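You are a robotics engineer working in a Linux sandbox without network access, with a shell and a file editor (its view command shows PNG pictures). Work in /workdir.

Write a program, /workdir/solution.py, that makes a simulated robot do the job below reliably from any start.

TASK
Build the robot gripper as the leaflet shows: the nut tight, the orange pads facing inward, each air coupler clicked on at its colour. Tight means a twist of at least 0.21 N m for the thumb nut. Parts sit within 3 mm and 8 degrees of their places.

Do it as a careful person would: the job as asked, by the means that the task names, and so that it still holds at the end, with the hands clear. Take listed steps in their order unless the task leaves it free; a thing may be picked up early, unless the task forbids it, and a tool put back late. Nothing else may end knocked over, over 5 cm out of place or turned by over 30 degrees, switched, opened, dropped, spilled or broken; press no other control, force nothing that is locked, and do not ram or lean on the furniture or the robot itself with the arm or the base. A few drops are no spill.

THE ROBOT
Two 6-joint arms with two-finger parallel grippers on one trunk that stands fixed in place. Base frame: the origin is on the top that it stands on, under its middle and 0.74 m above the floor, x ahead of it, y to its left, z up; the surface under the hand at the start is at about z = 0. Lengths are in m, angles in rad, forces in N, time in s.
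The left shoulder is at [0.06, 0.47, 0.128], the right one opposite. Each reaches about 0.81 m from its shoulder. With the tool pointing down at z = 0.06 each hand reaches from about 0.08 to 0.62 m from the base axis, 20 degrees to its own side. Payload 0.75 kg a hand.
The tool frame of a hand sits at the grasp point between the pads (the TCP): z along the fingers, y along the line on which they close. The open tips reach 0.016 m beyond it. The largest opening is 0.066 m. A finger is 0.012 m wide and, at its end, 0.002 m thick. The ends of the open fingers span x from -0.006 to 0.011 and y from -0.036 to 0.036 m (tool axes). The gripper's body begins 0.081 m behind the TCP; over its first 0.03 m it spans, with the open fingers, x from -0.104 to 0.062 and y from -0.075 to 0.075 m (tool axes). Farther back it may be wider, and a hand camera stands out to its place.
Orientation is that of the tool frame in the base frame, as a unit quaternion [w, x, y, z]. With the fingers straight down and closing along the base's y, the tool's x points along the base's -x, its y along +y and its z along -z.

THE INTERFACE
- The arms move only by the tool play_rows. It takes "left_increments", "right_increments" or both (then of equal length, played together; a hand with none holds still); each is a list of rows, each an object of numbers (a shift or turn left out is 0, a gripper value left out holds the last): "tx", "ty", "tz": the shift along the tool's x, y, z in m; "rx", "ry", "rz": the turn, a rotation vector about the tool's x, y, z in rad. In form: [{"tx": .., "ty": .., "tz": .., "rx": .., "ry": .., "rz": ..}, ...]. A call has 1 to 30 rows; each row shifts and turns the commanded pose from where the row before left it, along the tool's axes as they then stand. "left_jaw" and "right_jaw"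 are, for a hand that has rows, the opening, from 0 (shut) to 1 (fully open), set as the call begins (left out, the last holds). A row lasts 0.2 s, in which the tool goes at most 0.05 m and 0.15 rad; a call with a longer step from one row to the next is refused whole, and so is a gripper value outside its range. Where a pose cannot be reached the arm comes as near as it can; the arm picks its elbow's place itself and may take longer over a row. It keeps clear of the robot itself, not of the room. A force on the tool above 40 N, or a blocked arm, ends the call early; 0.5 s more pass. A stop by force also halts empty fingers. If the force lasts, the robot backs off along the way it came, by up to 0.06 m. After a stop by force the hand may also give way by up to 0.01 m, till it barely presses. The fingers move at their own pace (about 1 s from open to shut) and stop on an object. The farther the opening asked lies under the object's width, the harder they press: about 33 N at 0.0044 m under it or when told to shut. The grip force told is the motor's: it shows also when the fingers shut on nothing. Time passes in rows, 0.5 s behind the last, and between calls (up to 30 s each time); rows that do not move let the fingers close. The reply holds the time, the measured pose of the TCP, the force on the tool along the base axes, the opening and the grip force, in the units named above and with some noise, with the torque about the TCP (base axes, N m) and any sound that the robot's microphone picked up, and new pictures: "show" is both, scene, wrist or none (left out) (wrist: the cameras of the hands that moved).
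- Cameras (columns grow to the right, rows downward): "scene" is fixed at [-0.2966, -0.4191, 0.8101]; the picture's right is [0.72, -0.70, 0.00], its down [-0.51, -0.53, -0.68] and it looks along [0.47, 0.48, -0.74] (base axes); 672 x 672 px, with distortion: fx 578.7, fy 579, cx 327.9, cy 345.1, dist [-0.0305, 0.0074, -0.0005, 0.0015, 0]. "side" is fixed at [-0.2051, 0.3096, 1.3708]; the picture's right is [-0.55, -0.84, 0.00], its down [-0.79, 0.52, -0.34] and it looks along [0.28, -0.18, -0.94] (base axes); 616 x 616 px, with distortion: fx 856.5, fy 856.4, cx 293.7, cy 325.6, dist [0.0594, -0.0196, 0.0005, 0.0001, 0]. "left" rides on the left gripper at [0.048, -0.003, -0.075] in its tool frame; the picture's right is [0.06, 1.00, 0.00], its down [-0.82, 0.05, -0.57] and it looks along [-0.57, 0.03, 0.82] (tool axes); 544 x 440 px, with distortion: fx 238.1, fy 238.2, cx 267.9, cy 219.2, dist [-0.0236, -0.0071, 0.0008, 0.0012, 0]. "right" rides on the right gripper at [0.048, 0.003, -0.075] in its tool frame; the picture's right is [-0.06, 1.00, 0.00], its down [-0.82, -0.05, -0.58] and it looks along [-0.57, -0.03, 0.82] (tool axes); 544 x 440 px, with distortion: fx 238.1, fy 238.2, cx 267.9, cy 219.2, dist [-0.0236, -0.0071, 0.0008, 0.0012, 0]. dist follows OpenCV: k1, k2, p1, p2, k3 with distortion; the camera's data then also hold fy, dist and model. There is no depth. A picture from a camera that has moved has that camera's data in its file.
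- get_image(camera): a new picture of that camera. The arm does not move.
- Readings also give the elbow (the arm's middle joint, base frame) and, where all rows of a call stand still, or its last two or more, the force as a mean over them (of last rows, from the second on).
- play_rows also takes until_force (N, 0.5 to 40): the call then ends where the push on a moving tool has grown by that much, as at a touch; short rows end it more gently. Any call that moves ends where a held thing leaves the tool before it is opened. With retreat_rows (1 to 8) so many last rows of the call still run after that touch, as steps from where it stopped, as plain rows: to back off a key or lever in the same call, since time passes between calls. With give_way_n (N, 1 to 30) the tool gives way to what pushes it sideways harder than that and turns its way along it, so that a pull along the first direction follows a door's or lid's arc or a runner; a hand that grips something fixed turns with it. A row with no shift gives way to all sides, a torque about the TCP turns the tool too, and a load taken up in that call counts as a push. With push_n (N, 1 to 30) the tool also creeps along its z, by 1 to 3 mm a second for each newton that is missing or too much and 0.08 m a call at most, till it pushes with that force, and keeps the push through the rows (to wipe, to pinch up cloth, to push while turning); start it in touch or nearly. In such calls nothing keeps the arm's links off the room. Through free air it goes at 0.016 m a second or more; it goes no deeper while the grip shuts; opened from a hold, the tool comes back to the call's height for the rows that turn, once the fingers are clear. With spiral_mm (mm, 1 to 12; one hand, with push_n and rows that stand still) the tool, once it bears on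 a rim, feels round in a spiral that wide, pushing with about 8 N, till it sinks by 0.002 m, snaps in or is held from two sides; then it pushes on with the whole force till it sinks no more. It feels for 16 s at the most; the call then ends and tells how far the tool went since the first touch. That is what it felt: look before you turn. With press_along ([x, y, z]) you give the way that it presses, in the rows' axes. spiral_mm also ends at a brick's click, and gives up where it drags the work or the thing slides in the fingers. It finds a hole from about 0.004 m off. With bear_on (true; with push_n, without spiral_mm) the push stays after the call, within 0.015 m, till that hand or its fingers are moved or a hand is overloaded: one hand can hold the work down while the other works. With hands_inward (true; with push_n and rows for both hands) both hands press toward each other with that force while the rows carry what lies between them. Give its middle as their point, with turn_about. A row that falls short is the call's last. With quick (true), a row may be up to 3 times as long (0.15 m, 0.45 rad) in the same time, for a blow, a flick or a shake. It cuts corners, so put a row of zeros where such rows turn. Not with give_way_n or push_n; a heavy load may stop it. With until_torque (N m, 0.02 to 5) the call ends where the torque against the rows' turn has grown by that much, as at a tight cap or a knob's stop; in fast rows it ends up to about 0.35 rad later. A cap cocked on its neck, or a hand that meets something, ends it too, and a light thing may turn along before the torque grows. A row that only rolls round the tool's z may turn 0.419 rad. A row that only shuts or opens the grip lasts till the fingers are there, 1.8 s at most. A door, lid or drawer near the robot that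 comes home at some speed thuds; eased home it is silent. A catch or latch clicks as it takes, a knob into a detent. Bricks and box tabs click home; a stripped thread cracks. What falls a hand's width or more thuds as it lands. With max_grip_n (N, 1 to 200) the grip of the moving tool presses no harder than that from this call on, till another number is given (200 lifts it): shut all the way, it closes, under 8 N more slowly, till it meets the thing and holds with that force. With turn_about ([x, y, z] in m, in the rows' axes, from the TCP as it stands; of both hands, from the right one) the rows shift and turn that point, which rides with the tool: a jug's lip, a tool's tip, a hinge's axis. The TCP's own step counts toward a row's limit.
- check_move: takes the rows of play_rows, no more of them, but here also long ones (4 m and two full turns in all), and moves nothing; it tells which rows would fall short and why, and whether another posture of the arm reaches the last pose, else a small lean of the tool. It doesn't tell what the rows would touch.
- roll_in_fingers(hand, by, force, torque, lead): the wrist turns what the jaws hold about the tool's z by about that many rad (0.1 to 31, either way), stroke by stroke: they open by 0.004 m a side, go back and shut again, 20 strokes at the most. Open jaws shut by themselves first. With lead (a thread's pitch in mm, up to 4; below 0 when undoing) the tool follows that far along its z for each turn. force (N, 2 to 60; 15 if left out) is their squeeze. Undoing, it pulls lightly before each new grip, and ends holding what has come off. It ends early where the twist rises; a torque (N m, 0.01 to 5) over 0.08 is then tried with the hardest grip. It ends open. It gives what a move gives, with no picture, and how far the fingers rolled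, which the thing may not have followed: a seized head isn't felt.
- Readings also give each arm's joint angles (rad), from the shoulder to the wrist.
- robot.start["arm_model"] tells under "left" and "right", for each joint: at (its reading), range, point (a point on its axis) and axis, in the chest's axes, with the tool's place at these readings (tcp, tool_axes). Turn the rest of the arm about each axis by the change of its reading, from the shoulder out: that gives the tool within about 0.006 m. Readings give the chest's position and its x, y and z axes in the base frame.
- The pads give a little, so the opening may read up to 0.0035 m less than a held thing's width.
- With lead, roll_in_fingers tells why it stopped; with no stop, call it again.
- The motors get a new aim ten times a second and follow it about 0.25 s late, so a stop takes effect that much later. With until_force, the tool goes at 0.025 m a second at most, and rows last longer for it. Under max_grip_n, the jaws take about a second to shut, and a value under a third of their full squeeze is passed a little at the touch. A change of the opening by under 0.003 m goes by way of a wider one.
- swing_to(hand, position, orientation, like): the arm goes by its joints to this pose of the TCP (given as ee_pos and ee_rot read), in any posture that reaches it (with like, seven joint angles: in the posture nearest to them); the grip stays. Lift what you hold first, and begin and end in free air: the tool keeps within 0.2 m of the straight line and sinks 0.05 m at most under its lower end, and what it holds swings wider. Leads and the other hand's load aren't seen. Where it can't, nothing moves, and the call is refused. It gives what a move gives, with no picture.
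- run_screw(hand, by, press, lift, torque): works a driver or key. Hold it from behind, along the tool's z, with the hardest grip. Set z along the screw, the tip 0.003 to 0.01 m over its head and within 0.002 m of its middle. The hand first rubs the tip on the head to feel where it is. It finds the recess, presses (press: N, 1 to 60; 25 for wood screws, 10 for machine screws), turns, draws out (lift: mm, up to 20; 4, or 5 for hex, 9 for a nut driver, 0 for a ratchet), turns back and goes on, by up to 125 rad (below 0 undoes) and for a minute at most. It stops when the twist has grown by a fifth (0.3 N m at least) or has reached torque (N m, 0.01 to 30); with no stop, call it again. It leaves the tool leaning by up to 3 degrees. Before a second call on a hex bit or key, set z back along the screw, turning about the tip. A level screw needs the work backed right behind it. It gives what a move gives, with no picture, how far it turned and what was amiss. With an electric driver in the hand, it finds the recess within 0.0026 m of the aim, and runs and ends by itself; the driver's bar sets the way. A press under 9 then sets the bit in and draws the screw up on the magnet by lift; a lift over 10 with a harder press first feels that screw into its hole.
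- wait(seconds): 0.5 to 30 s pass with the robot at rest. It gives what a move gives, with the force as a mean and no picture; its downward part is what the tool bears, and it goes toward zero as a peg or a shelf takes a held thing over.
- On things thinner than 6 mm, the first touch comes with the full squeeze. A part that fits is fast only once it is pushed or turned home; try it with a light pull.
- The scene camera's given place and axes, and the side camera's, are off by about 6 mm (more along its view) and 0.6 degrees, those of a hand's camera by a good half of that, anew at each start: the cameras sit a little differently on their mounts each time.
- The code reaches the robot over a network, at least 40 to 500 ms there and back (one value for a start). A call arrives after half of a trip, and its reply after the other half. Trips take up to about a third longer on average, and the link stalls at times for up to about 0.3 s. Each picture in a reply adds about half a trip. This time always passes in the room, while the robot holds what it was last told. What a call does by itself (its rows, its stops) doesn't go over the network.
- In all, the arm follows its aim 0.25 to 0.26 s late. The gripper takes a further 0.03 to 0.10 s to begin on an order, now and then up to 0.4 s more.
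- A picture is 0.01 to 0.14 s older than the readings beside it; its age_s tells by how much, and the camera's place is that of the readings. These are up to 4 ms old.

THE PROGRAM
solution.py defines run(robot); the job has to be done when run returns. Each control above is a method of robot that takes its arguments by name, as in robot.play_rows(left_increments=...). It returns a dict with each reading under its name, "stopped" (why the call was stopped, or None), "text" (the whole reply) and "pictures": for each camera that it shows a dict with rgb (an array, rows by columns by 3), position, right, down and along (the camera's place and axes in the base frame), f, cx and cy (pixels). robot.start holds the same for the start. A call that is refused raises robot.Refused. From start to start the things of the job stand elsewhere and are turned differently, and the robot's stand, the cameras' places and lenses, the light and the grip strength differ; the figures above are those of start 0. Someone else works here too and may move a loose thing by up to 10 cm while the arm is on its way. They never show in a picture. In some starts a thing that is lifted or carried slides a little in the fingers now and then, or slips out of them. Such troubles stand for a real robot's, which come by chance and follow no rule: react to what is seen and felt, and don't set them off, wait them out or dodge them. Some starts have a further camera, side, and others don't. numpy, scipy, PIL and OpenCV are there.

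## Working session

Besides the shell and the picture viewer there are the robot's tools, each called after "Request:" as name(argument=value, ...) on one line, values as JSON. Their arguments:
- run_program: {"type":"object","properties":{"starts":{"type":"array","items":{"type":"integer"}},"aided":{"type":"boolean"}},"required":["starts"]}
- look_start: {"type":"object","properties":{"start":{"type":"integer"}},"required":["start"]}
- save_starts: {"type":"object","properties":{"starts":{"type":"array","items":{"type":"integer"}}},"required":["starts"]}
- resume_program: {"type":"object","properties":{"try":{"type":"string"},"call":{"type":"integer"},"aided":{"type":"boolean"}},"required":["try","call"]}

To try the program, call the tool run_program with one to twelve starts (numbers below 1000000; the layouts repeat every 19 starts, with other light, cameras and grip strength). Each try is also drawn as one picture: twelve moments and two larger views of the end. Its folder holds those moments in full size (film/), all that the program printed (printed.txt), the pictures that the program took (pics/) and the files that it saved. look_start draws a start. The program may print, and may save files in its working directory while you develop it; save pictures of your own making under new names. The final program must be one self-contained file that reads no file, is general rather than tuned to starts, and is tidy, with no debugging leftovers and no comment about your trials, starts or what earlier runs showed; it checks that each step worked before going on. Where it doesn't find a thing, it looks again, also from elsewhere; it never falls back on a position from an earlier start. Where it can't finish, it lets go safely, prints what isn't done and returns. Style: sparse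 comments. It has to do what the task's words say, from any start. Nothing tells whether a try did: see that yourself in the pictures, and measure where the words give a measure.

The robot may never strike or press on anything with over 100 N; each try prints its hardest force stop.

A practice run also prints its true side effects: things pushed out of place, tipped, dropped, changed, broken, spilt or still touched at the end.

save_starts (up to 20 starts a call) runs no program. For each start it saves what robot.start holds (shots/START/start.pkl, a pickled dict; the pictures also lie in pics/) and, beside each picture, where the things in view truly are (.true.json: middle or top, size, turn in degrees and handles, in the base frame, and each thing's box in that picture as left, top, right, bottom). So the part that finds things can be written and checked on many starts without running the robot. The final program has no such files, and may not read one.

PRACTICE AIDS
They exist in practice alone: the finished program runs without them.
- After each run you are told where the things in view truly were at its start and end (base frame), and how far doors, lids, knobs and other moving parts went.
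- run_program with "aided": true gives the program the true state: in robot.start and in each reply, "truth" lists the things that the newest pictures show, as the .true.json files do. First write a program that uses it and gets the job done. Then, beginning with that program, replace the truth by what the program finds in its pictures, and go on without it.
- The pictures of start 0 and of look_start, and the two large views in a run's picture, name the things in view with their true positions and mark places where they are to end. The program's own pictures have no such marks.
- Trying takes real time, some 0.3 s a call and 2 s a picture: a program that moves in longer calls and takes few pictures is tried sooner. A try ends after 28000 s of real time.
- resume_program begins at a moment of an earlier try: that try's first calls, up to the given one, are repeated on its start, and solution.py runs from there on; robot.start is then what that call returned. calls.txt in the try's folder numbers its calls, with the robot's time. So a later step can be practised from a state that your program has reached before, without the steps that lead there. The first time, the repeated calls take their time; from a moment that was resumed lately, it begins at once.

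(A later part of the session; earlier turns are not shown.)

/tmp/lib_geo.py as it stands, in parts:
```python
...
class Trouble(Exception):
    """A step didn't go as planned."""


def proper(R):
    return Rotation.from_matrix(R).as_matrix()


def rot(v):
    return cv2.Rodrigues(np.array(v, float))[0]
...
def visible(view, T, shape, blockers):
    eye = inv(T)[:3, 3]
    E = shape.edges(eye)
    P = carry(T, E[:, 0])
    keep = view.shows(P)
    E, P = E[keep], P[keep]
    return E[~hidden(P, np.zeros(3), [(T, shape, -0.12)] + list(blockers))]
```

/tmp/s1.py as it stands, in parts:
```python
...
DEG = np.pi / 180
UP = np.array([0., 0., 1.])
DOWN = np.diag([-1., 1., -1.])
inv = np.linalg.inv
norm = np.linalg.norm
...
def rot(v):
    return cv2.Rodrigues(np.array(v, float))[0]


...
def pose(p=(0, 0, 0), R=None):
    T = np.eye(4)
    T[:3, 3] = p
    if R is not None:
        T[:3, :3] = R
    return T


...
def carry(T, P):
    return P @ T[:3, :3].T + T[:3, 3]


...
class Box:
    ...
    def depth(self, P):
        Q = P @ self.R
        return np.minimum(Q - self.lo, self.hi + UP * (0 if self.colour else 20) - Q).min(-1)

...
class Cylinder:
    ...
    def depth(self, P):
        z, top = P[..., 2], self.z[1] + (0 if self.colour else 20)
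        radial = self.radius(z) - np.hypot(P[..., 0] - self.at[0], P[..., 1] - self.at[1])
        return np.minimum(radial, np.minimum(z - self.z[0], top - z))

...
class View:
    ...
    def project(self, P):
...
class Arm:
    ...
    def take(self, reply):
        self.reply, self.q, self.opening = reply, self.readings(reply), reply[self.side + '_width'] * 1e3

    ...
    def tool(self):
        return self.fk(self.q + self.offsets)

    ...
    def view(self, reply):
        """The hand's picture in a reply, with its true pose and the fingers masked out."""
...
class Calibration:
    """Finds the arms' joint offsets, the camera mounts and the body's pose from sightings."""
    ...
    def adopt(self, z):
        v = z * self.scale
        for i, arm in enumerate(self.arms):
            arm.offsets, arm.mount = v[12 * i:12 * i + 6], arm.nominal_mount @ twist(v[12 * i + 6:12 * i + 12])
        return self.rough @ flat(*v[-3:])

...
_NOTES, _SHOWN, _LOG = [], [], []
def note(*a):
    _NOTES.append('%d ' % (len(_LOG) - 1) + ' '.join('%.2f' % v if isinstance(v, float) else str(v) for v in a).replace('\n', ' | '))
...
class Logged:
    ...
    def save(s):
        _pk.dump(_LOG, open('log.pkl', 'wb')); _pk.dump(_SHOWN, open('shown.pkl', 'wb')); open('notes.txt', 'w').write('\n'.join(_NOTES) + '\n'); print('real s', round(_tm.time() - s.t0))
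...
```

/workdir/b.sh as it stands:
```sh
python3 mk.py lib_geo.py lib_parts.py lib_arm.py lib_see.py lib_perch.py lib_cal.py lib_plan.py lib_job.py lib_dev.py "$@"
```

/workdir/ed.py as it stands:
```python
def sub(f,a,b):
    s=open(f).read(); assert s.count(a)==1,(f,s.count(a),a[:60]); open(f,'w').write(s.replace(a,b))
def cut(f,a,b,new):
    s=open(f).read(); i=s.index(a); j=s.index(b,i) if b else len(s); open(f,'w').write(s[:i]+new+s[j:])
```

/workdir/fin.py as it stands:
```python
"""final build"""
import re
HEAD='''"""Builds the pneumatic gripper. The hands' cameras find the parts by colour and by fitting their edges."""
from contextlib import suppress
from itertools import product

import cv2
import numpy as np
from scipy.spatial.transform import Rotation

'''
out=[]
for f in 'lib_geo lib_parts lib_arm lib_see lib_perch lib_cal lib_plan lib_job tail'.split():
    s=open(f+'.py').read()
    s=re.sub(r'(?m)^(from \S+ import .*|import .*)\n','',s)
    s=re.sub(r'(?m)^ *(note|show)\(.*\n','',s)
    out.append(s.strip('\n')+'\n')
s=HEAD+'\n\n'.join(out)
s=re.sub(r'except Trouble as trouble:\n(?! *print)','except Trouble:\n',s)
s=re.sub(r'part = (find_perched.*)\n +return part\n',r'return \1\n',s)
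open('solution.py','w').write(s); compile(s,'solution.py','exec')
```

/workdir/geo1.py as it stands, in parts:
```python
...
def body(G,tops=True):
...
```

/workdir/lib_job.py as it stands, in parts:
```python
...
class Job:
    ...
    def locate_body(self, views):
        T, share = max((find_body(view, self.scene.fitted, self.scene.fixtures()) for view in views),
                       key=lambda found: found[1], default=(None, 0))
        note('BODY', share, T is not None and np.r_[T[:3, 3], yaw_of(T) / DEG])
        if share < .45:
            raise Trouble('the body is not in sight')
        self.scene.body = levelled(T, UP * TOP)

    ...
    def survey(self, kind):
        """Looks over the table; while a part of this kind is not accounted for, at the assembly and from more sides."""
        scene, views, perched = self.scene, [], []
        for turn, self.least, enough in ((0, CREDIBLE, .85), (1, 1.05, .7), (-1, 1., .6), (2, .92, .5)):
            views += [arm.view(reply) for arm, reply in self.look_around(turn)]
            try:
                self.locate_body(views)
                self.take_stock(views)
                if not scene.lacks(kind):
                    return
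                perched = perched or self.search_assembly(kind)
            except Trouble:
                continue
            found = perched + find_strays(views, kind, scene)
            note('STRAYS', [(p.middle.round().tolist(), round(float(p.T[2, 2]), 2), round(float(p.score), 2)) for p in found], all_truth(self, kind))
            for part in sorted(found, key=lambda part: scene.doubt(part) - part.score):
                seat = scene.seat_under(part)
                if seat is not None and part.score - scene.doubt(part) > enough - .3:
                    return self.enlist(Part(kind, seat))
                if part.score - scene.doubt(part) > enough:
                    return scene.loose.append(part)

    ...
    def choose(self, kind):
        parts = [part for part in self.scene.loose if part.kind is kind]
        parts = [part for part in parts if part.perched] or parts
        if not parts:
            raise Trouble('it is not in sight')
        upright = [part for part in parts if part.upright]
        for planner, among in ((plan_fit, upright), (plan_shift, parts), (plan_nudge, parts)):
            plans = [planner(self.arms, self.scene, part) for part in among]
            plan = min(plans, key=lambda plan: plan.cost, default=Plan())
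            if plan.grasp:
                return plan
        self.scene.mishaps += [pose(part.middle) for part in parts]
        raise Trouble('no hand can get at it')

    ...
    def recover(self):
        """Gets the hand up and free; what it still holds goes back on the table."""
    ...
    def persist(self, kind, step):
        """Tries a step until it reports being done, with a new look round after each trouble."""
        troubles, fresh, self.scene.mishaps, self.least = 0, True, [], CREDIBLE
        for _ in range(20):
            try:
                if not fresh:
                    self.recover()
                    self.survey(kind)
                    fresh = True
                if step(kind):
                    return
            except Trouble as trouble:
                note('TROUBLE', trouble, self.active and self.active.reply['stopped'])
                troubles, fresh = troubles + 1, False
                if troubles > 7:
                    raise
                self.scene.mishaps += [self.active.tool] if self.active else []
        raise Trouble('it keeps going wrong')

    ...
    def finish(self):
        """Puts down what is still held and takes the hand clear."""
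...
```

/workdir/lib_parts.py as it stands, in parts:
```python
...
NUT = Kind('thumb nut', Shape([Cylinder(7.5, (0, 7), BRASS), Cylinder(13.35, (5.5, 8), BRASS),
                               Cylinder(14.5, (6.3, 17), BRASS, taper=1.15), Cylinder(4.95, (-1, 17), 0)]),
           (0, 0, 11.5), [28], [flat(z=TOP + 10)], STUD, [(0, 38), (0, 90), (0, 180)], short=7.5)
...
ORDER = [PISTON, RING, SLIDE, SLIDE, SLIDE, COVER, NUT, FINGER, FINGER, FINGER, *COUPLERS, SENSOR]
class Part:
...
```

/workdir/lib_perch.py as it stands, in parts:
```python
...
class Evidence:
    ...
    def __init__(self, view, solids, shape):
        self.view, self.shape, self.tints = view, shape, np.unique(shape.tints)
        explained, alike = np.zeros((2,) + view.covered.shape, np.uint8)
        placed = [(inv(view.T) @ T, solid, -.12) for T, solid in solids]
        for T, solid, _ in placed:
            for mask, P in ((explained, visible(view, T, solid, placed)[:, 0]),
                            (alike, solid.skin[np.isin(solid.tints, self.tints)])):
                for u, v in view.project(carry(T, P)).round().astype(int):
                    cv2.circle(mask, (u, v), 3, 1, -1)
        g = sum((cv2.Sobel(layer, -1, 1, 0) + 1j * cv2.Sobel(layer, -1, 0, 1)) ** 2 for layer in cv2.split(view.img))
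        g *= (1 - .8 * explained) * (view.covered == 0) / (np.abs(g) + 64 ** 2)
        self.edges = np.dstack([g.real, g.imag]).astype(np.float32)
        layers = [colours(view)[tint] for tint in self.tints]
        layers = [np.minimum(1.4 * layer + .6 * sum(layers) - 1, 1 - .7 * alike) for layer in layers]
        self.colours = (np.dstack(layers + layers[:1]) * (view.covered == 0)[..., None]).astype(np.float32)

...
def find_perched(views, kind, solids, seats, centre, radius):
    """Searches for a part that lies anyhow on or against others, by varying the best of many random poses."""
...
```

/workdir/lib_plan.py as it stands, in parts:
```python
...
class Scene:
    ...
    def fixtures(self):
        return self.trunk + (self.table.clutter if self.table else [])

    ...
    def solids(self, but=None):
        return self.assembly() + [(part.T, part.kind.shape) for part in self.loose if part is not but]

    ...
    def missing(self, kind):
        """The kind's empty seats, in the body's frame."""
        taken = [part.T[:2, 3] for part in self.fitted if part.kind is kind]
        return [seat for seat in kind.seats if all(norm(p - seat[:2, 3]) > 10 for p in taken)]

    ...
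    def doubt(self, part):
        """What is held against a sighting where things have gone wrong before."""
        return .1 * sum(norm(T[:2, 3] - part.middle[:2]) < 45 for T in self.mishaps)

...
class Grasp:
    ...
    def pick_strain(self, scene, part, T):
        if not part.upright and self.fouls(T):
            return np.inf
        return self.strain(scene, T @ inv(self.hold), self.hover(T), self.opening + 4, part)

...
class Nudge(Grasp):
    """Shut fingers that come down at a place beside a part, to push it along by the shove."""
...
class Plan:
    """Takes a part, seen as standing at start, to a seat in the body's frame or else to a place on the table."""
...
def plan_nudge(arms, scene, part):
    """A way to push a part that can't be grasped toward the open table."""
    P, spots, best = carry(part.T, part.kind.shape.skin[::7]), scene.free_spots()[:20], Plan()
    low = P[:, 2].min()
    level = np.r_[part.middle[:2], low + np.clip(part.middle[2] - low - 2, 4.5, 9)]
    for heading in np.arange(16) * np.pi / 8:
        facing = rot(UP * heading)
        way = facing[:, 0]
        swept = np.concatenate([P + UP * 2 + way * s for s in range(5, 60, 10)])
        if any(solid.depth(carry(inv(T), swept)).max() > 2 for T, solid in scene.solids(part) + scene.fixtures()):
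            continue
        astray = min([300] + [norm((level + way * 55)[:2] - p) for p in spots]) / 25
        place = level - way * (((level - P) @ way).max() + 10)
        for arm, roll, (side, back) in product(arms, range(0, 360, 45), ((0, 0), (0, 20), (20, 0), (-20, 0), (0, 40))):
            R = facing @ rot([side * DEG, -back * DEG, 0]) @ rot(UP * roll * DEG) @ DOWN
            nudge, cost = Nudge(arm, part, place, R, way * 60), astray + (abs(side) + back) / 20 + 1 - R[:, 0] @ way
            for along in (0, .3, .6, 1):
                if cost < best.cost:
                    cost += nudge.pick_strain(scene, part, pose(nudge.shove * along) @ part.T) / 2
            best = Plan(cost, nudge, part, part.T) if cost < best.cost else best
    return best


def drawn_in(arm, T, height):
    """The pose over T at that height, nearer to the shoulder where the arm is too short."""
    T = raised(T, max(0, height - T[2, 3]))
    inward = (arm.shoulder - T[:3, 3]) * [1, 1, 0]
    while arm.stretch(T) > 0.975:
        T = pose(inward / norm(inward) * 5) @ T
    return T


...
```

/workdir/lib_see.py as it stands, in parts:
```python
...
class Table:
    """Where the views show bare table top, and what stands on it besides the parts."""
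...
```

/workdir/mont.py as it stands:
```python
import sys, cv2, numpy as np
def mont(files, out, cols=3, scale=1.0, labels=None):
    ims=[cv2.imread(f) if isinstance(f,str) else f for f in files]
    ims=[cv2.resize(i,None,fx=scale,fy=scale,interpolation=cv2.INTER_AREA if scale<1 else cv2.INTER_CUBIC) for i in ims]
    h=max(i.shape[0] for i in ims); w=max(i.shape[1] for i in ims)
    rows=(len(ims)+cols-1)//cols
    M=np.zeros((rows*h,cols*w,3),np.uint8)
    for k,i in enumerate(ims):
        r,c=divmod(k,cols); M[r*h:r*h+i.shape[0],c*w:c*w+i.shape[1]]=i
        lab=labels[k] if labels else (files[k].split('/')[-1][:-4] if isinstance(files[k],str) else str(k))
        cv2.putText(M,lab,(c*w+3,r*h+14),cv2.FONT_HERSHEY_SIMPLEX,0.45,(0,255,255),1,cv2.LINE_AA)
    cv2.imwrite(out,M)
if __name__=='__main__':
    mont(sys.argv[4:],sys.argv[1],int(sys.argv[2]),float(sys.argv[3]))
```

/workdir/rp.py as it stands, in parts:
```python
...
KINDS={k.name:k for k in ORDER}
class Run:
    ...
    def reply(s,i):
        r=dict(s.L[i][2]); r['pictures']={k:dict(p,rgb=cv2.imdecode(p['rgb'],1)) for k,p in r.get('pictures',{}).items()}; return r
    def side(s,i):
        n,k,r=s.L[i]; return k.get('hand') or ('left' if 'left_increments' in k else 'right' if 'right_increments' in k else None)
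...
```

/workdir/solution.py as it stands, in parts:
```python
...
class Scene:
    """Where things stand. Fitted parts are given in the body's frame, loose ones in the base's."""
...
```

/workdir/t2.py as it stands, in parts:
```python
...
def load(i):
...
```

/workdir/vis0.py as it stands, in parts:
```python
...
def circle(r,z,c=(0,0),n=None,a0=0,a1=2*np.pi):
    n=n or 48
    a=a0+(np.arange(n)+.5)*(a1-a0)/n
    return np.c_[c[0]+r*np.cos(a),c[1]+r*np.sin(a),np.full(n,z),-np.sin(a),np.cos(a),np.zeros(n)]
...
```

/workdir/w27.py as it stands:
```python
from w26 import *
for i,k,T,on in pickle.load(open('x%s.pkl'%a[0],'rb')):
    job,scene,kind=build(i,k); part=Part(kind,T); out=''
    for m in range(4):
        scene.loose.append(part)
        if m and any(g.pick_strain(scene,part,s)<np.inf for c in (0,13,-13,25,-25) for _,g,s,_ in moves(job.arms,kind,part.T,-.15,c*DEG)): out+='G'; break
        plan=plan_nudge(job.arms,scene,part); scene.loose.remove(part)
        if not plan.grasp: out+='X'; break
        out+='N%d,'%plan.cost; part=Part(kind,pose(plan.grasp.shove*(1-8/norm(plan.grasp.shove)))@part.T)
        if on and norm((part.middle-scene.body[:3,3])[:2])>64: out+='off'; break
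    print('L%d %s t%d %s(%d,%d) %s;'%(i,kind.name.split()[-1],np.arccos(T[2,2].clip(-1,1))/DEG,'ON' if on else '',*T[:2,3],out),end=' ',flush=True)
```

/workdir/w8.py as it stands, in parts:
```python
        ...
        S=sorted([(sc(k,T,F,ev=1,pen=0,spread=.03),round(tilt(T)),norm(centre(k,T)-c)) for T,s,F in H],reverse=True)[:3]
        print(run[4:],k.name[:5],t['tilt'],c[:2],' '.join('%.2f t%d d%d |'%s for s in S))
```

```bash
cd /workdir; python3 - <<'E'
from ed import *
cut('lib_plan.py','    for heading in np.arange(16)','def drawn_in(','''    tilts = [rot(rot(UP * a * DEG)[:, 0] * tilt * DEG) for tilt in (22, 44) for a in range(0, 360, 45)]
    for length, heading in product((60, 32), np.arange(16) * np.pi / 8):
        way = rot(UP * heading)[:, 0]
        swept = np.concatenate([P + UP * 2 + way * s for s in range(5, length, 8)])
        if any(solid.depth(carry(inv(T), swept)).max() > 2 for T, solid in scene.solids(part) + scene.fixtures()):
            continue
        astray = min([300] + [norm((level + way * length)[:2] - p) for p in spots]) / 15
        place = level - way * (((level - P) @ way).max() + 10)
        for tilt, arm, roll in product([np.eye(3)] + tilts, arms, np.arange(8) * np.pi / 4):
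            R = tilt @ rot(UP * (heading + roll)) @ DOWN
            nudge, cost = Nudge(arm, part, place, R, way * length), astray + 10 * (1 - tilt[2, 2]) - R[:, 0] @ way
            for along in (0, 1, .3, .6):
                if cost < best.cost:
                    cost += nudge.pick_strain(scene, part, pose(nudge.shove * along) @ part.T) / 2
            best = Plan(cost, nudge, part, part.T) if cost < best.cost else best
    return best


''')
E
sh b.sh; time (python3 w27.py 1 > o1.txt & python3 w27.py 2 > o2.txt; wait); cat o1.txt o2.txt
```

```text
L8 coupler t90 (51,-65) N15,X; L11 finger t90 (122,30) N14,N18,N17,N18,; L11 slide t90 (73,-8) N16,G; L14 slide t90 (345,1) N3,G; L11 slide t90 (93,48) N14,N15,N19,N19,; L13 nut t38 (99,-21) N13,X; L4 coupler t90 (105,35) X; L14 slide t90 (306,-155) N6,G; L11 finger t90 (118,-71) N15,N16,N15,N16,; L3 finger t90 (215,-145) N6,G; L0 slide t106 (221,-54) N4,G; L9 nut t38 (356,20) N5,G; L3 piston t90 (82,-37) N17,N13,N16,N13,; L1 slide t90 (355,-102) N8,G; L7 ring t90 (337,-56) N13,G; 
real	8m4.489s
user	11m54.296s
sys	0m0.525s
```

```bash
cd /workdir; cat > x_resume.py <<'E'
def run(robot):
    import json
    name, count, upto = json.load(open('/workdir/resume.json'))[str(round(robot.start['time_s']))]
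    L = _pk.load(open(f'/workdir/runs/{name}/log.pkl', 'rb')); N = open(f'/workdir/runs/{name}/notes.txt').read().split('\n')
    def rep(i):
        S = dict(L[i][2]); S['pictures'] = {k: dict(p, rgb=cv2.imdecode(p['rgb'], 1)) for k, p in S['pictures'].items()}; return S
    now = robot.start
    robot = Logged(robot); robot.start = rep(0); _LOG[0] = L[0]
    try:
        job = Job(robot); cal = [n for n in N if ' CAL ' in n][-1]; _NOTES.append('0 ' + cal.split(' ', 1)[1])
        Calibration(job.arms, np.eye(4)).adopt(np.array(eval(cal.split(' CAL ')[1])))
        A = {a.side: a for a in job.arms}
        views = [A[n.split()[2]].view(rep(int(n.split()[0]))) for n in [n for n in N if ' SURVEY ' in n][:16]]
        job.scene.table = Table(views); job.locate_body(views)
        for arm in job.arms: arm.take(now); arm.aim = arm.q.copy()
        job.active = min(job.arms, key=lambda a: a.tool[2, 3])
        for kind in ORDER[:count]: job.scene.fitted.append(Part(kind, job.scene.missing(kind)[0]))
        try:
            job.recover(); job.survey(ORDER[count])
            for kind in ORDER[count:upto]:
                job.persist(kind, job.fit_one)
                if kind is NUT: job.persist(kind, job.tighten)
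            note('ALL RECOVERED')
        except Trouble as t: note('GAVE UP', t); print('gave up', t)
        job.finish()
    except Exception:
        note(_tb.format_exc()); print(_tb.format_exc()[-600:])
    robot.save()
E
python3 - <<'E'
import pickle,json
out={}
for run,i,count,upto in (('020_start7',110,1,2),('020_start9',897,11,13),('020_start1',595,6,7)):
    t=pickle.load(open(f'runs/{run}/log.pkl','rb'))[i][2]['time_s']
    line=min(open(f'runs/{run}/calls.txt'),key=lambda l:abs(float(l.split()[1])-t)); print(run,t,line.strip())
    for d in (-1,0,1): out[str(round(t)+d)]=[run,count,upto]
json.dump(out,open('resume.json','w'))
E
sh b.sh x_resume.py
```

```text
020_start7 186.8 110 186.8 s play_rows
020_start9 1615.6 897 1615.6 s play_rows
020_start1 1095.1 595 1095.1 s play_rows
```

Request:
resume_program(try="020_start7", call=110, aided=true)

```text
start 7: the program ran to its end; ended at 415 s after 107 calls; force stops 0; side effects: none; picture: runs/021_start7/film.png
truly, at the start (base frame, m): gripper body middle [0.246, -0.042, 0.038], turned -106.0 degrees; piston middle [0.172, 0.083, 0.014], turned 32.0 degrees; bronze ring middle [0.282, 0.198, 0.007], turned -87.0 degrees; jaw slide middle [0.079, -0.055, 0.013], turned -171.0 degrees; gripper finger middle [0.251, -0.329, 0.026], turned -165.0 degrees; jaw slide middle [0.101, 0.351, 0.013], turned 6.0 degrees; gripper finger middle [0.253, -0.175, 0.026], turned -126.0 degrees; jaw slide middle [0.046, 0.187, 0.013], turned -135.0 degrees; gripper finger middle [0.341, -0.322, 0.026], turned -99.0 degrees; round cover middle [0.329, 0.39, 0.005], turned 51.0 degrees; jaw sensor middle [0.144, -0.107, 0.021], turned -82.0 degrees; thumb nut middle [0.255, 0.105, 0.009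], turned 81.0 degrees; blue air coupler middle [0.198, -0.174, 0.014], turned 137.0 degrees; red air coupler middle [0.364, -0.243, 0.014], turned 129.0 degrees; gripper leaflet middle [0.456, 0.019, 0.133], turned -88.0 degrees; parts bin middle [0.535, -0.47, 0.063], turned -90.0 degrees
truly, at the end (base frame, m): gripper body middle [0.246, -0.042, 0.038], turned -106.0 degrees; piston middle [0.246, -0.042, 0.036], turned 143.0 degrees; bronze ring middle [0.246, -0.042, 0.043], turned -109.0 degrees; jaw slide middle [0.079, -0.055, 0.013], turned -171.0 degrees; gripper finger middle [0.251, -0.329, 0.026], turned -165.0 degrees; jaw slide middle [0.101, 0.351, 0.013], turned 6.0 degrees; gripper finger middle [0.253, -0.175, 0.026], turned -126.0 degrees; jaw slide middle [0.046, 0.187, 0.013], turned -135.0 degrees; gripper finger middle [0.341, -0.322, 0.026], turned -99.0 degrees; round cover middle [0.329, 0.39, 0.005], turned 51.0 degrees; jaw sensor middle [0.144, -0.107, 0.021], turned -82.0 degrees; thumb nut middle [0.255, 0.105, 0.009], turned 81.0 degrees; blue air coupler middle [0.198, -0.174, 0.014], turned 137.0 degrees; red air coupler middle [0.364, -0.243, 0.014], turned 129.0 degrees; parts bin middle [0.535, -0.47, 0.063], turned -90.0 degrees; carton of clamps middle [0.49, 0.73, 0.055], turned -90.0 degrees
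real s 331
```

Request:
resume_program(try="020_start1", call=595, aided=true)

```text
start 1: the program ran to its end; ended at 1501 s after 202 calls; force stops 0; side effects: none; picture: runs/022_start1/film.png
truly, at the start (base frame, m): gripper body middle [0.294, 0.003, 0.038], turned -89.0 degrees; piston middle [0.505, 0.33, 0.014], turned -111.0 degrees; bronze ring middle [0.176, 0.06, 0.007], turned 107.0 degrees; jaw slide middle [0.339, 0.101, 0.013], turned 163.0 degrees; gripper finger middle [0.319, -0.093, 0.026], turned -121.0 degrees; jaw slide middle [0.38, 0.307, 0.013], turned 21.0 degrees; gripper finger middle [0.408, -0.293, 0.026], turned 120.0 degrees; jaw slide middle [0.193, 0.324, 0.013], turned 60.0 degrees; gripper finger middle [0.191, -0.263, 0.026], turned 87.0 degrees; round cover middle [0.292, 0.195, 0.005], turned 148.0 degrees; jaw sensor middle [0.264, -0.171, 0.021], turned -35.0 degrees; thumb nut middle [0.282, 0.379, 0.009], turned -138.0 degrees; blue air coupler middle [0.395, -0.181, 0.014], turned 149.0 degrees; red air coupler middle [0.291, -0.357, 0.014], turned 160.0 degrees; gripper leaflet middle [0.565, 0.039, 0.133], turned -93.0 degrees
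truly, at the end (base frame, m): gripper body middle [0.295, 0.003, 0.038], turned -89.0 degrees; piston middle [0.295, 0.003, 0.036], turned -147.0 degrees; bronze ring middle [0.295, 0.003, 0.043], turned -74.0 degrees; jaw slide middle [0.276, 0.035, 0.051], turned 121.0 degrees; gripper finger middle [0.319, -0.093, 0.026], turned -121.0 degrees; jaw slide middle [0.33, 0.003, 0.051], turned 1.0 degrees; gripper finger middle [0.408, -0.293, 0.026], turned 120.0 degrees; jaw slide middle [0.277, -0.029, 0.051], turned -119.0 degrees; gripper finger middle [0.191, -0.263, 0.026], turned 87.0 degrees; round cover middle [0.295, 0.003, 0.055], turned -168.0 degrees; jaw sensor middle [0.264, -0.171, 0.021], turned -35.0 degrees; thumb nut middle [0.295, 0.003, 0.068], turned -45.0 degrees; blue air coupler middle [0.395, -0.181, 0.014], turned 149.0 degrees; red air coupler middle [0.291, -0.357, 0.014], turned 160.0 degrees; parts bin middle [0.635, -0.47, 0.063], turned -90.0 degrees
real s 485
```

Request:
resume_program(try="020_start9", call=897, aided=true)

```text
start 9: the program ran to its end; ended at 4332 s after 1180 calls; force stops 0; side effects: none; picture: runs/023_start9/film.png
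truly, at the start (base frame, m): gripper body middle [0.292, 0.075, 0.038], turned -179.0 degrees; piston middle [0.053, 0.175, 0.014], turned -25.0 degrees; bronze ring middle [0.314, 0.379, 0.007], turned -130.0 degrees; jaw slide middle [0.532, 0.369, 0.013], turned 134.0 degrees; gripper finger middle [0.171, 0.111, 0.026], turned -83.0 degrees; jaw slide middle [0.221, 0.217, 0.013], turned -133.0 degrees; gripper finger middle [0.282, -0.233, 0.026], turned -101.0 degrees; jaw slide middle [0.29, 0.438, 0.013], turned -29.0 degrees; gripper finger middle [0.211, -0.089, 0.026], turned 166.0 degrees; round cover middle [0.302, 0.199, 0.005], turned 98.0 degrees; jaw sensor middle [0.125, -0.281, 0.021], turned -101.0 degrees; thumb nut middle [0.46, 0.422, 0.009], turned 145.0 degrees; blue air coupler middle [0.189, 0.035, 0.014], turned 58.0 degrees; red air coupler middle [0.277, -0.287, 0.014], turned 161.0 degrees; gripper leaflet middle [0.554, 0.035, 0.133], turned -98.0 degrees
truly, at the end (base frame, m): gripper body middle [0.292, 0.075, 0.038], turned -180.0 degrees; piston middle [0.292, 0.076, 0.036], turned 174.0 degrees; bronze ring middle [0.292, 0.076, 0.043], turned -159.0 degrees; jaw slide middle [0.323, 0.094, 0.051], turned 30.0 degrees; gripper finger middle [0.257, 0.096, 0.076], turned 151.0 degrees; jaw slide middle [0.261, 0.093, 0.051], turned 151.0 degrees; gripper finger middle [0.293, 0.033, 0.076], turned -90.0 degrees; jaw slide middle [0.293, 0.038, 0.051], turned -90.0 degrees; gripper finger middle [0.327, 0.096, 0.076], turned 30.0 degrees; round cover middle [0.292, 0.076, 0.055], turned 88.0 degrees; jaw sensor middle [0.125, -0.281, 0.021], turned -101.0 degrees; thumb nut middle [0.292, 0.075, 0.068], turned -154.0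 degrees; blue air coupler middle [0.27, 0.034, 0.058], turned 153.0 degrees; red air coupler middle [0.251, 0.051, 0.064], turned 7.0 degrees; parts bin middle [0.585, -0.42, 0.063], turned -90.0 degrees
gave up no hand can get at it
real s 5294
```

```bash
cd /workdir; grep -v 'SURVEY\|FITTED\| BODY \| CAL ' runs/023_start9/notes.txt | cut -c1-230 | head -34; grep -v 'SURVEY\|FITTED\| BODY \| CAL \| body \| push' runs/021_start7/notes.txt | cut -c1-170 | head -12
```

```text
36 STOCK 16 1 sensor(127,-280)1.97
62   body 0.77 [ 0.44 -0.22  0.01]
62 STRAYS [([303.0, 108.0, 66.0], -0.14, 0.26)] coupler(270,34,58 y153 t90)
95 STOCK 31 1 sensor(128,-280)2.00 blue(402,647,t90)1.08
95 TROUBLE no hand can get at it None
131 STOCK 16 1 sensor(127,-280)1.96
157   body 0.75 [ 0.48  0.01 -0.29]
157 STRAYS [([303.0, 108.0, 66.0], -0.14, 0.26)] coupler(270,34,58 y153 t90)
190 STOCK 31 1 sensor(128,-280)1.99
190 STRAYS [([303.0, 108.0, 66.0], -0.14, 0.26)] coupler(270,34,58 y153 t90)
225 STOCK 47 1 sensor(128,-280)1.99 blue(401,647,t90)1.10
225 TROUBLE no hand can get at it None
261 STOCK 16 1 sensor(127,-280)1.96
286   body 0.79 [ 0.63 -0.61  0.11]
286 STRAYS [([303.0, 107.0, 67.0], -0.23, 0.26)] coupler(270,34,58 y153 t90)
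319 STOCK 31 1 sensor(128,-279)2.00
319 STRAYS [([303.0, 107.0, 67.0], -0.23, 0.26), ([149.0, 451.0, 6.0], -0.05, 0.5)] coupler(270,34,58 y153 t90)
354 STOCK 47 1 sensor(128,-279)2.00
354 STRAYS [([303.0, 107.0, 67.0], -0.23, 0.26), ([149.0, 450.0, 7.0], 0.1, 0.6), ([274.0, -17.0, 16.0], 0.96, -0.45)] coupler(270,34,58 y153 t90)
354 TROUBLE no hand can get at it None
390 STOCK 16 1 sensor(127,-280)1.96
415   body 0.77 [ 1.06 -0.13 -0.05]
415 STRAYS [([303.0, 107.0, 66.0], -0.14, 0.24)] coupler(270,34,58 y153 t90)
448 STOCK 31 1 sensor(127,-279)2.00
448 STRAYS [([303.0, 107.0, 66.0], -0.14, 0.24), ([407.0, 654.0, 11.0], -0.1, 0.52)] coupler(270,34,58 y153 t90)
483 STOCK 47 1 sensor(127,-279)1.96
483 STRAYS [([303.0, 107.0, 66.0], -0.14, 0.24), ([149.0, 442.0, 7.0], 0.1, 0.59), ([407.0, 654.0, 11.0], -0.1, 0.52)] coupler(270,34,58 y153 t90)
518 STOCK 63 1 sensor(128,-280)1.87
518 STRAYS [([303.0, 107.0, 66.0], -0.14, 0.24), ([151.0, 445.0, 6.0], -0.02, 0.47), ([256.0, -17.0, 13.0], -0.93, -0.43)] coupler(270,34,58 y153 t90)
518 TROUBLE it is not in sight None
554 STOCK 16 1 sensor(127,-280)1.96
580   body 0.76 [ 0.47 -0.15 -0.1 ]
580 STRAYS [([303.0, 107.0, 66.0], -0.13, 0.26)] coupler(270,34,58 y153 t90)
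613 STOCK 31 1 sensor(128,-279)2.00
36 STOCK 16 10 sensor(147,-105)1.97 slide(47,185)1.83 cover(330,391)1.82 slide(81,-52)1.80 slide(104,350)1.74 blue(202,-173)1.67 finger(254,-329)1.65 red(366,-243)1.61 fi
62 STRAYS [([284.0, -50.0, 52.0], 0.2, -0.51), ([280.0, 106.0, 14.0], 0.73, 1.06)] ring(277,105,16 y-111 t43)
62 PART bronze ring right 8.62 -39.30 [[   0.    0.    1.] |  [ 205. -250.    0.]] 316.40
65   hover fit 0.57 [ 1.74 -0.98  1.06 -0.01  0.    0.  ]
66   seen 1.06 [ 1.72  1.45 -0.19] 0.55 [ 0.81 -0.07  0.24 -0.   -0.01 -0.  ]
72   grip 34.50 [-0.6  -0.16 -1.2 ]
72   held 0.32 px 0.00 [ 4.4  4.2 -2.8] t41 34.50
73   held 0.36 px 1.40 [ 3.9  4.2 -0.7] t39 34.00
77   held 0.45 px 1.77 [ 3.6 -1.5 -4.6] t6 34.00
77   slid? 0.45 [-1.85  0.27  1.87 -0.1   0.22  0.29]
84 STOCK 1 11 ring(203,-250)1.65
84 PART bronze ring right 3.07 0.00 False 379.60
```

```bash
cd /workdir; python3 - <<'E'
from rp import *
from mont import mont
R=Run('023_start9'); f=[int(n.split()[0]) for n in R.notes if ' FITTED ' in n][0]; s=max(int(n.split()[0]) for n in R.notes if ' SURVEY ' in n and int(n.split()[0])<f)
ims=[]; idx=[i for i in range(s+1,f+1) if R.L[i][2].get('pictures')]; print(idx)
for i in idx:
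    v=R.view(i); u,w=v.project(carry(inv(v.T),np.array([272.,34,58]))).astype(int)
    ims.append(cv2.copyMakeBorder(R.reply(i)['pictures'][R.side(i)]['rgb'][...,::-1].copy(),60,60,60,60,0)[w:w+120,u:u+120])
mont(ims,'v/a.png',6,2)
E
```

```text
[39, 41, 43, 45, 47, 49, 52, 54, 56, 58, 60, 62]
```

View /workdir/v/a.png

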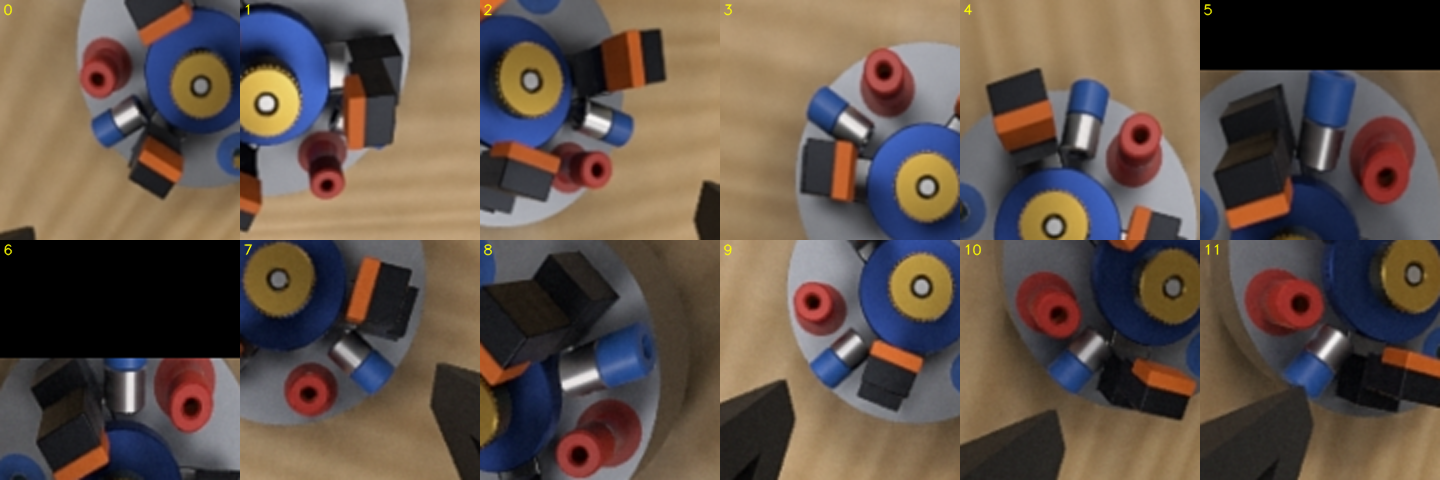

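```bash
cd /workdir; sh b.sh; cp solution.py /tmp/before.py; python3 - <<'E'
from ed import *
cut('lib_perch.py','        explained, alike = np.zeros','        g = sum((cv2.Sobel','''        explained, *alike = np.zeros((1 + len(self.tints),) + view.covered.shape, np.uint8)
        placed = [(inv(view.T) @ T, solid, -.12) for T, solid in solids]
        for T, solid, _ in placed:
            points = [visible(view, T, solid, placed)[:, 0]] + [solid.skin[solid.tints == c] for c in self.tints]
            for mask, P in zip([explained] + alike, points):
                for u, v in view.project(carry(T, P)).round().astype(int):
                    cv2.circle(mask, (u, v), 3, 1, -1)
''')
sub('lib_perch.py',"""        layers = [np.minimum(1.4 * layer + .6 * sum(layers) - 1, 1 - .7 * alike) for layer in layers]
""","""        known = sum(layer * mask for layer, mask in zip(layers, alike))
        layers = [np.minimum(1.4 * layer + .6 * sum(layers) - 1, 1 - .7 * known) for layer in layers]
""")
sub('lib_geo.py','''    """A step didn't go as planned."""
''','''    """A step didn't go as planned."""
    weight = 1


class Missing(Trouble):
    """A part wasn't found by a whole search."""
    weight = 3
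''')
sub('lib_job.py',"raise Trouble('it is not in sight')","raise Missing('it is not in sight')")
sub('lib_job.py',"troubles, fresh = troubles + 1, False","troubles, fresh = troubles + trouble.weight, False")
sub('lib_job.py',"self.scene.mishaps += [pose(part.middle) for part in parts]","self.scene.mishaps += [pose(part.middle) for part in parts] * 3")
E
sh b.sh; cat > w28.py <<'E'
from rp import *
import time
def tilt(T): return np.arccos(T[2,2].clip(-1,1))/DEG
for arg in sys.argv[1:]:
    run,name=arg.split(':')[:2]; nth=int((arg.split(':')+[0])[2]); R=Run(run); k=[q for q in ORDER if name in q.name][0]
    line=[n for n in R.notes if ' FITTED ' in n][nth]; f=int(line.split()[0]); s=max(int(n.split()[0]) for n in R.notes if ' SURVEY ' in n and int(n.split()[0])<f)
    txt=line.split(' ',3)[3]; j=txt.rindex('] [[')+1; fitted,body=eval(txt[:j]),np.array(eval(txt[j:]))
    sc=Scene(R.arms); sc.body=body; sc.fitted=[Part(KINDS[a],np.array(T)) for a,T in fitted]
    idx=[i for i in range(s+1,f+1) if R.L[i][2].get('pictures')]; t0=time.process_time()
    p=find_perched([R.view(i) for i in idx],k,sc.solids(),[body@q for q in sc.missing(k)],body[:3,3],75)
    ts=[t for i in idx for t in R.L[i][2]['truth'] if t['name']==k.name]; t=min(ts,key=lambda t:norm(np.array(t['centre'])*1e3-p.middle),default=None)
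    print(run,name,'%.2f t%d'%(p.score,tilt(p.T)),t and 'd%d t%d'%(norm(np.array(t['centre'])*1e3-p.middle),t['tilt']),'%ds'%(time.process_time()-t0),flush=True)
E
grep -h PERCHED runs/016_*/notes.txt /dev/null | wc -l; for d in runs/016_*; do grep -m2 PERCHED $d/notes.txt | cut -c1-60 | sed "s#^#${d#runs/} #"; grep -c FITTED $d/notes.txt | tr '\n' ' '; done; (timeout 280 python3 w28.py 023_start9:blue 020_start1:slide > o1.txt & timeout 280 python3 w28.py 020_start9:ring 020_start4:finger:1 020_start4:nut > o2.txt; wait); cat o1.txt o2.txt
```

```text
27
016_start0 124 PERCHED piston 0.64 [201.47  -0.5   67.09] [ 0.98 -0.17 
016_start0 410 PERCHED round cover 2.07 [150.9   -1.19  54.61] [ 0.03 -
9 016_start10 125 PERCHED piston 1.07 [326.21 -12.53  62.6 ] [0.02 0.06 1.
016_start10 425 PERCHED round cover 2.02 [353.88  24.71  61.31] [-0.18 -
3 016_start12 266 PERCHED jaw slide 0.79 [384.77 -42.01  57.79] [-0.01  0.
016_start12 492 PERCHED round cover 1.73 [355.86 -43.87  67.26] [-0.43 -
2 016_start14 263 PERCHED jaw slide 0.62 [390.59 -81.34  67.91] [ 0.07 -0.
016_start14 521 PERCHED round cover 1.66 [349.88 -92.72  70.67] [-0.25  
4 016_start17 158 PERCHED bronze ring 1.21 [248.08 -45.3   56.9 ] [-0.02 -
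016_start17 245 PERCHED jaw slide 0.83 [232.28  15.13  63.32] [0.38 0.05
6 016_start3 179 PERCHED bronze ring 0.93 [168.6  -21.09  56.23] [-0.01 -
1 016_start5 277 PERCHED thumb nut 1.34 [203.76  75.1   71.85] [-0.02  0.
1 016_start8 192 PERCHED jaw slide 0.61 [184.06 -51.67  54.81] [0.43 0.9 
1 023_start9 blue 0.48 t84 d9 t90 55s
020_start1 slide 0.75 t1 d5 t0 45s
020_start9 ring 1.36 t4 d2 t0 53s
020_start4 finger 0.31 t17 d10 t0 49s
020_start4 nut 0.06 t126 d10 t38 54s
```

```bash
cd /workdir; python3 - <<'E'
from ed import *
sub('lib_job.py',"(2, .92, .5)):","(2, .92, .36)):")
sub('lib_job.py',"part.score - scene.doubt(part) > enough - .3:","part.score - scene.doubt(part) > enough * .65:")
E
sh b.sh; cat >> w28.py <<'E'
    if os.environ.get('PLAN'):
        print(p.middle.round(1),p.T[:3,2].round(2),t['centre']); R0=Run('020_start9'); sc.table=Table([R0.view(int(n.split()[0])) for n in [n for n in R0.notes if ' SURVEY ' in n][:16]]); sc.loose=[p]
        for planner in (plan_shift,plan_nudge):
            t0=time.process_time(); plan=planner(R.arms,sc,p); print(plan.cost,plan.grasp and (plan.grasp.lean/DEG,plan.grasp.width,getattr(plan.grasp,'shove',0)),time.process_time()-t0)
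        from mont import mont
        ims=[]
        for i in idx[2:]:
            v=R.view(i); im=cv2.resize(R.reply(i)['pictures'][R.side(i)]['rgb'][...,::-1].copy(),None,fx=3,fy=3); S=inv(v.T)@p.T
            for a,b in v.project(carry(S,visible(v,S,k.shape,[])[:,0]))*3+1: cv2.circle(im,(int(a),int(b)),1,(0,255,0),-1)
            u,w=(v.project(carry(inv(v.T),p.middle))*3).astype(int); ims.append(cv2.copyMakeBorder(im,110,110,110,110,0)[w:w+220,u:u+220])
        mont(ims,'v/a.png',5,1)
E
(PLAN=1 timeout 250 python3 w28.py 023_start9:blue > o1.txt & timeout 250 python3 w28.py 016_start0:piston 016_start12:slide 016_start14:slide  > o2.txt; wait); cat o1.txt o2.txt
```

```text
023_start9 blue 0.48 t84 d9 t90 51s
[261.2  31.4  55.8] [ 0.97 -0.2   0.1 ] [0.27, 0.034, 0.058]
inf None 0.016480158999996775
8.833999381169821 (0.0, 0.0, array([-22.96, -55.43,   0.  ])) 14.519746898999998
016_start0 piston 0.68 t87 d6 t90 26s
016_start12 slide 0.81 t3 d6 t0 23s
016_start14 slide 0.64 t134 d7 t82 22s
Traceback (most recent call last):
  File "/workdir/w28.py", line 23, in <module>
    mont(ims,'v/a.png',5,1)
    ~~~~^^^^^^^^^^^^^^^^^^^
  File "/workdir/mont.py", line 4, in mont
    ims=[cv2.resize(i,None,fx=scale,fy=scale,interpolation=cv2.INTER_AREA if scale<1 else cv2.INTER_CUBIC) for i in ims]
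         ~~~~~~~~~~^^^^^^^^^^^^^^^^^^^^^^^^^^^^^^^^^^^^^^^^^^^^^^^^^^^^^^^^^^^^^^^^^^^^^^^^^^^^^^^^^^^^^^^
cv2.error: OpenCV(4.12.0) /io/opencv/modules/imgproc/src/resize.cpp:4208: error: (-215:Assertion failed) !ssize.empty() in function 'resize'
```

View /workdir/v/a.png

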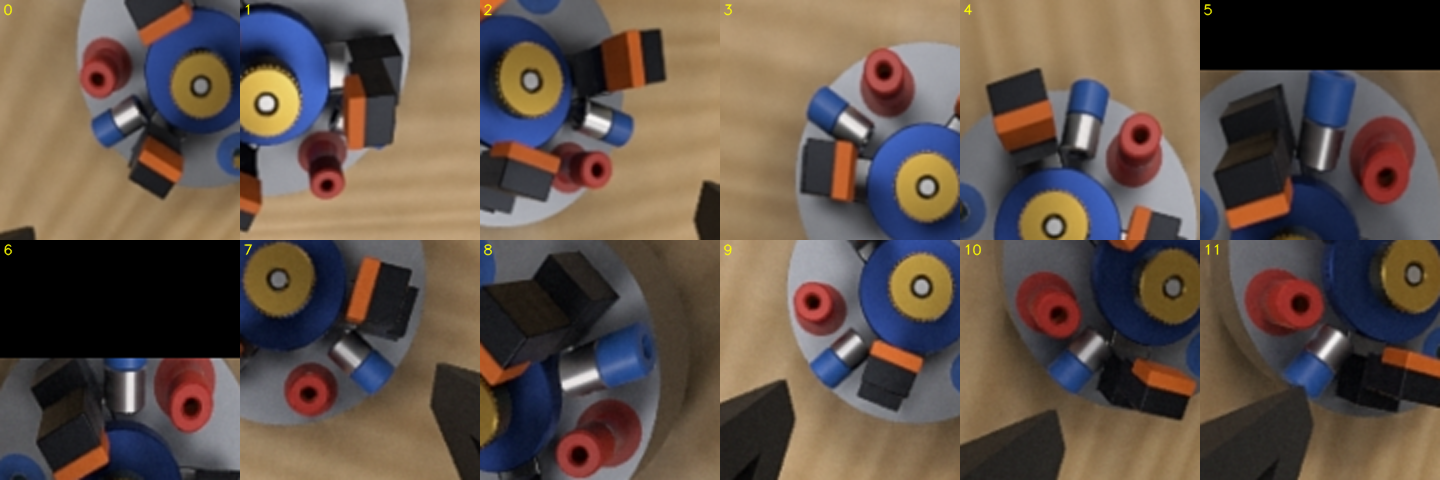

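```bash
cd /workdir && python3 fin.py && python3 -m py_compile solution.py && wc solution.py && awk 'length>120' solution.py | head && grep -n "note(\|show(\|open(\|truth\|pickle" solution.py | head; python3 -m pyflakes solution.py 2>&1 | head
```

```text
 1979 11909 92931 solution.py
python3.13: No module named pyflakes
```

```bash
cd /workdir && cat > chk.py <<'E'
import ast,re,builtins,sys
src=open('solution.py').read()
t=ast.parse(src)
names={}
for n in ast.walk(t):
    if isinstance(n,(ast.FunctionDef,ast.ClassDef)): names[n.name]=n.lineno
for n in t.body:
    if isinstance(n,ast.Assign):
        for x in n.targets:
            for y in ast.walk(x):
                if isinstance(y,ast.Name): names[y.id]=n.lineno
    if isinstance(n,(ast.Import,ast.ImportFrom)):
        for a in n.names: names[(a.asname or a.name).split('.')[0]]=n.lineno
for k,l in names.items():
    if len(re.findall(r'\b'+k+r'\b',src))<2 and k not in('run','__init__'): print('unused',k,l)
import symtable
def walk(s,g):
    for sym in s.get_symbols():
        if sym.is_global() and sym.is_referenced() and sym.get_name() not in g and not hasattr(builtins,sym.get_name()): print('undefined',sym.get_name(),s.get_name())
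    for c in s.get_children(): walk(c,g)
st=symtable.symtable(src,'s','exec')
g={s.get_name() for s in st.get_symbols() if s.is_assigned() or s.is_imported() or s.is_namespace()}
walk(st,g)
def locs(s):
    if s.get_type()=='function' or str(s.get_type()).endswith('FUNCTION'):
        free=set()
        def fr(c):
            for y in c.get_symbols():
                if y.is_free(): free.add(y.get_name())
            for d in c.get_children(): fr(d)
        for c in s.get_children(): fr(c)
        for y in s.get_symbols():
            if y.is_local() and not y.is_referenced() and y.get_name() not in free and y.get_name() not in('_','self'): print('unused local',y.get_name(),s.get_name())
    for c in s.get_children(): locs(c)
locs(st)
E
python3 chk.py; grep -n "print(" solution.py; grep -n "#" solution.py | wc -l
```

```text
undefined self top
undefined part top
undefined trouble persist
unused local out edges
unused local out outline
unused local a __init__
unused local b __init__
unused local P normals
unused local .0 genexpr
unused local corners __init__
unused local P both_fingers
unused local opening both_fingers
unused local .0 genexpr
unused local step dip
unused local .0 genexpr
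unused local .0 genexpr
unused local uv __init__
unused local .0 genexpr
unused local peaks guesses
unused local solids best_views
unused local middle confirmed
unused local kind patches
unused local wanted patches
unused local solids patches
unused local rests spot
unused local .0 genexpr
unused local .0 genexpr
unused local known __init__
unused local .0 genexpr
unused local .0 genexpr
unused local blur find_perched
unused local .0 genexpr
unused local top misses
unused local arm __init__
unused local but solids
unused local taken missing
unused local .0 genexpr
unused local .0 genexpr
unused local .0 genexpr
unused local opening strain
unused local but strain
unused local .0 genexpr
unused local T fouls
unused local T lambda
unused local .0 genexpr
unused local T picks
unused local gain picks
unused local .0 genexpr
unused local .0 genexpr
unused local ready route
unused local p slack
unused local .0 genexpr
unused local .0 genexpr
unused local robot __init__
unused local .0 genexpr
unused local .0 genexpr
unused local .0 genexpr
unused local .0 genexpr
unused local .0 genexpr
unused local .0 genexpr
unused local kind choose
unused local planner choose
unused local .0 genexpr
1975:        print(f'The gripper is built; the nut took {job.twist:.2f} N m.')
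1977:        print(f'Stopped, because {trouble}. Not done: {", ".join(job.left_undone())}.')
8
```

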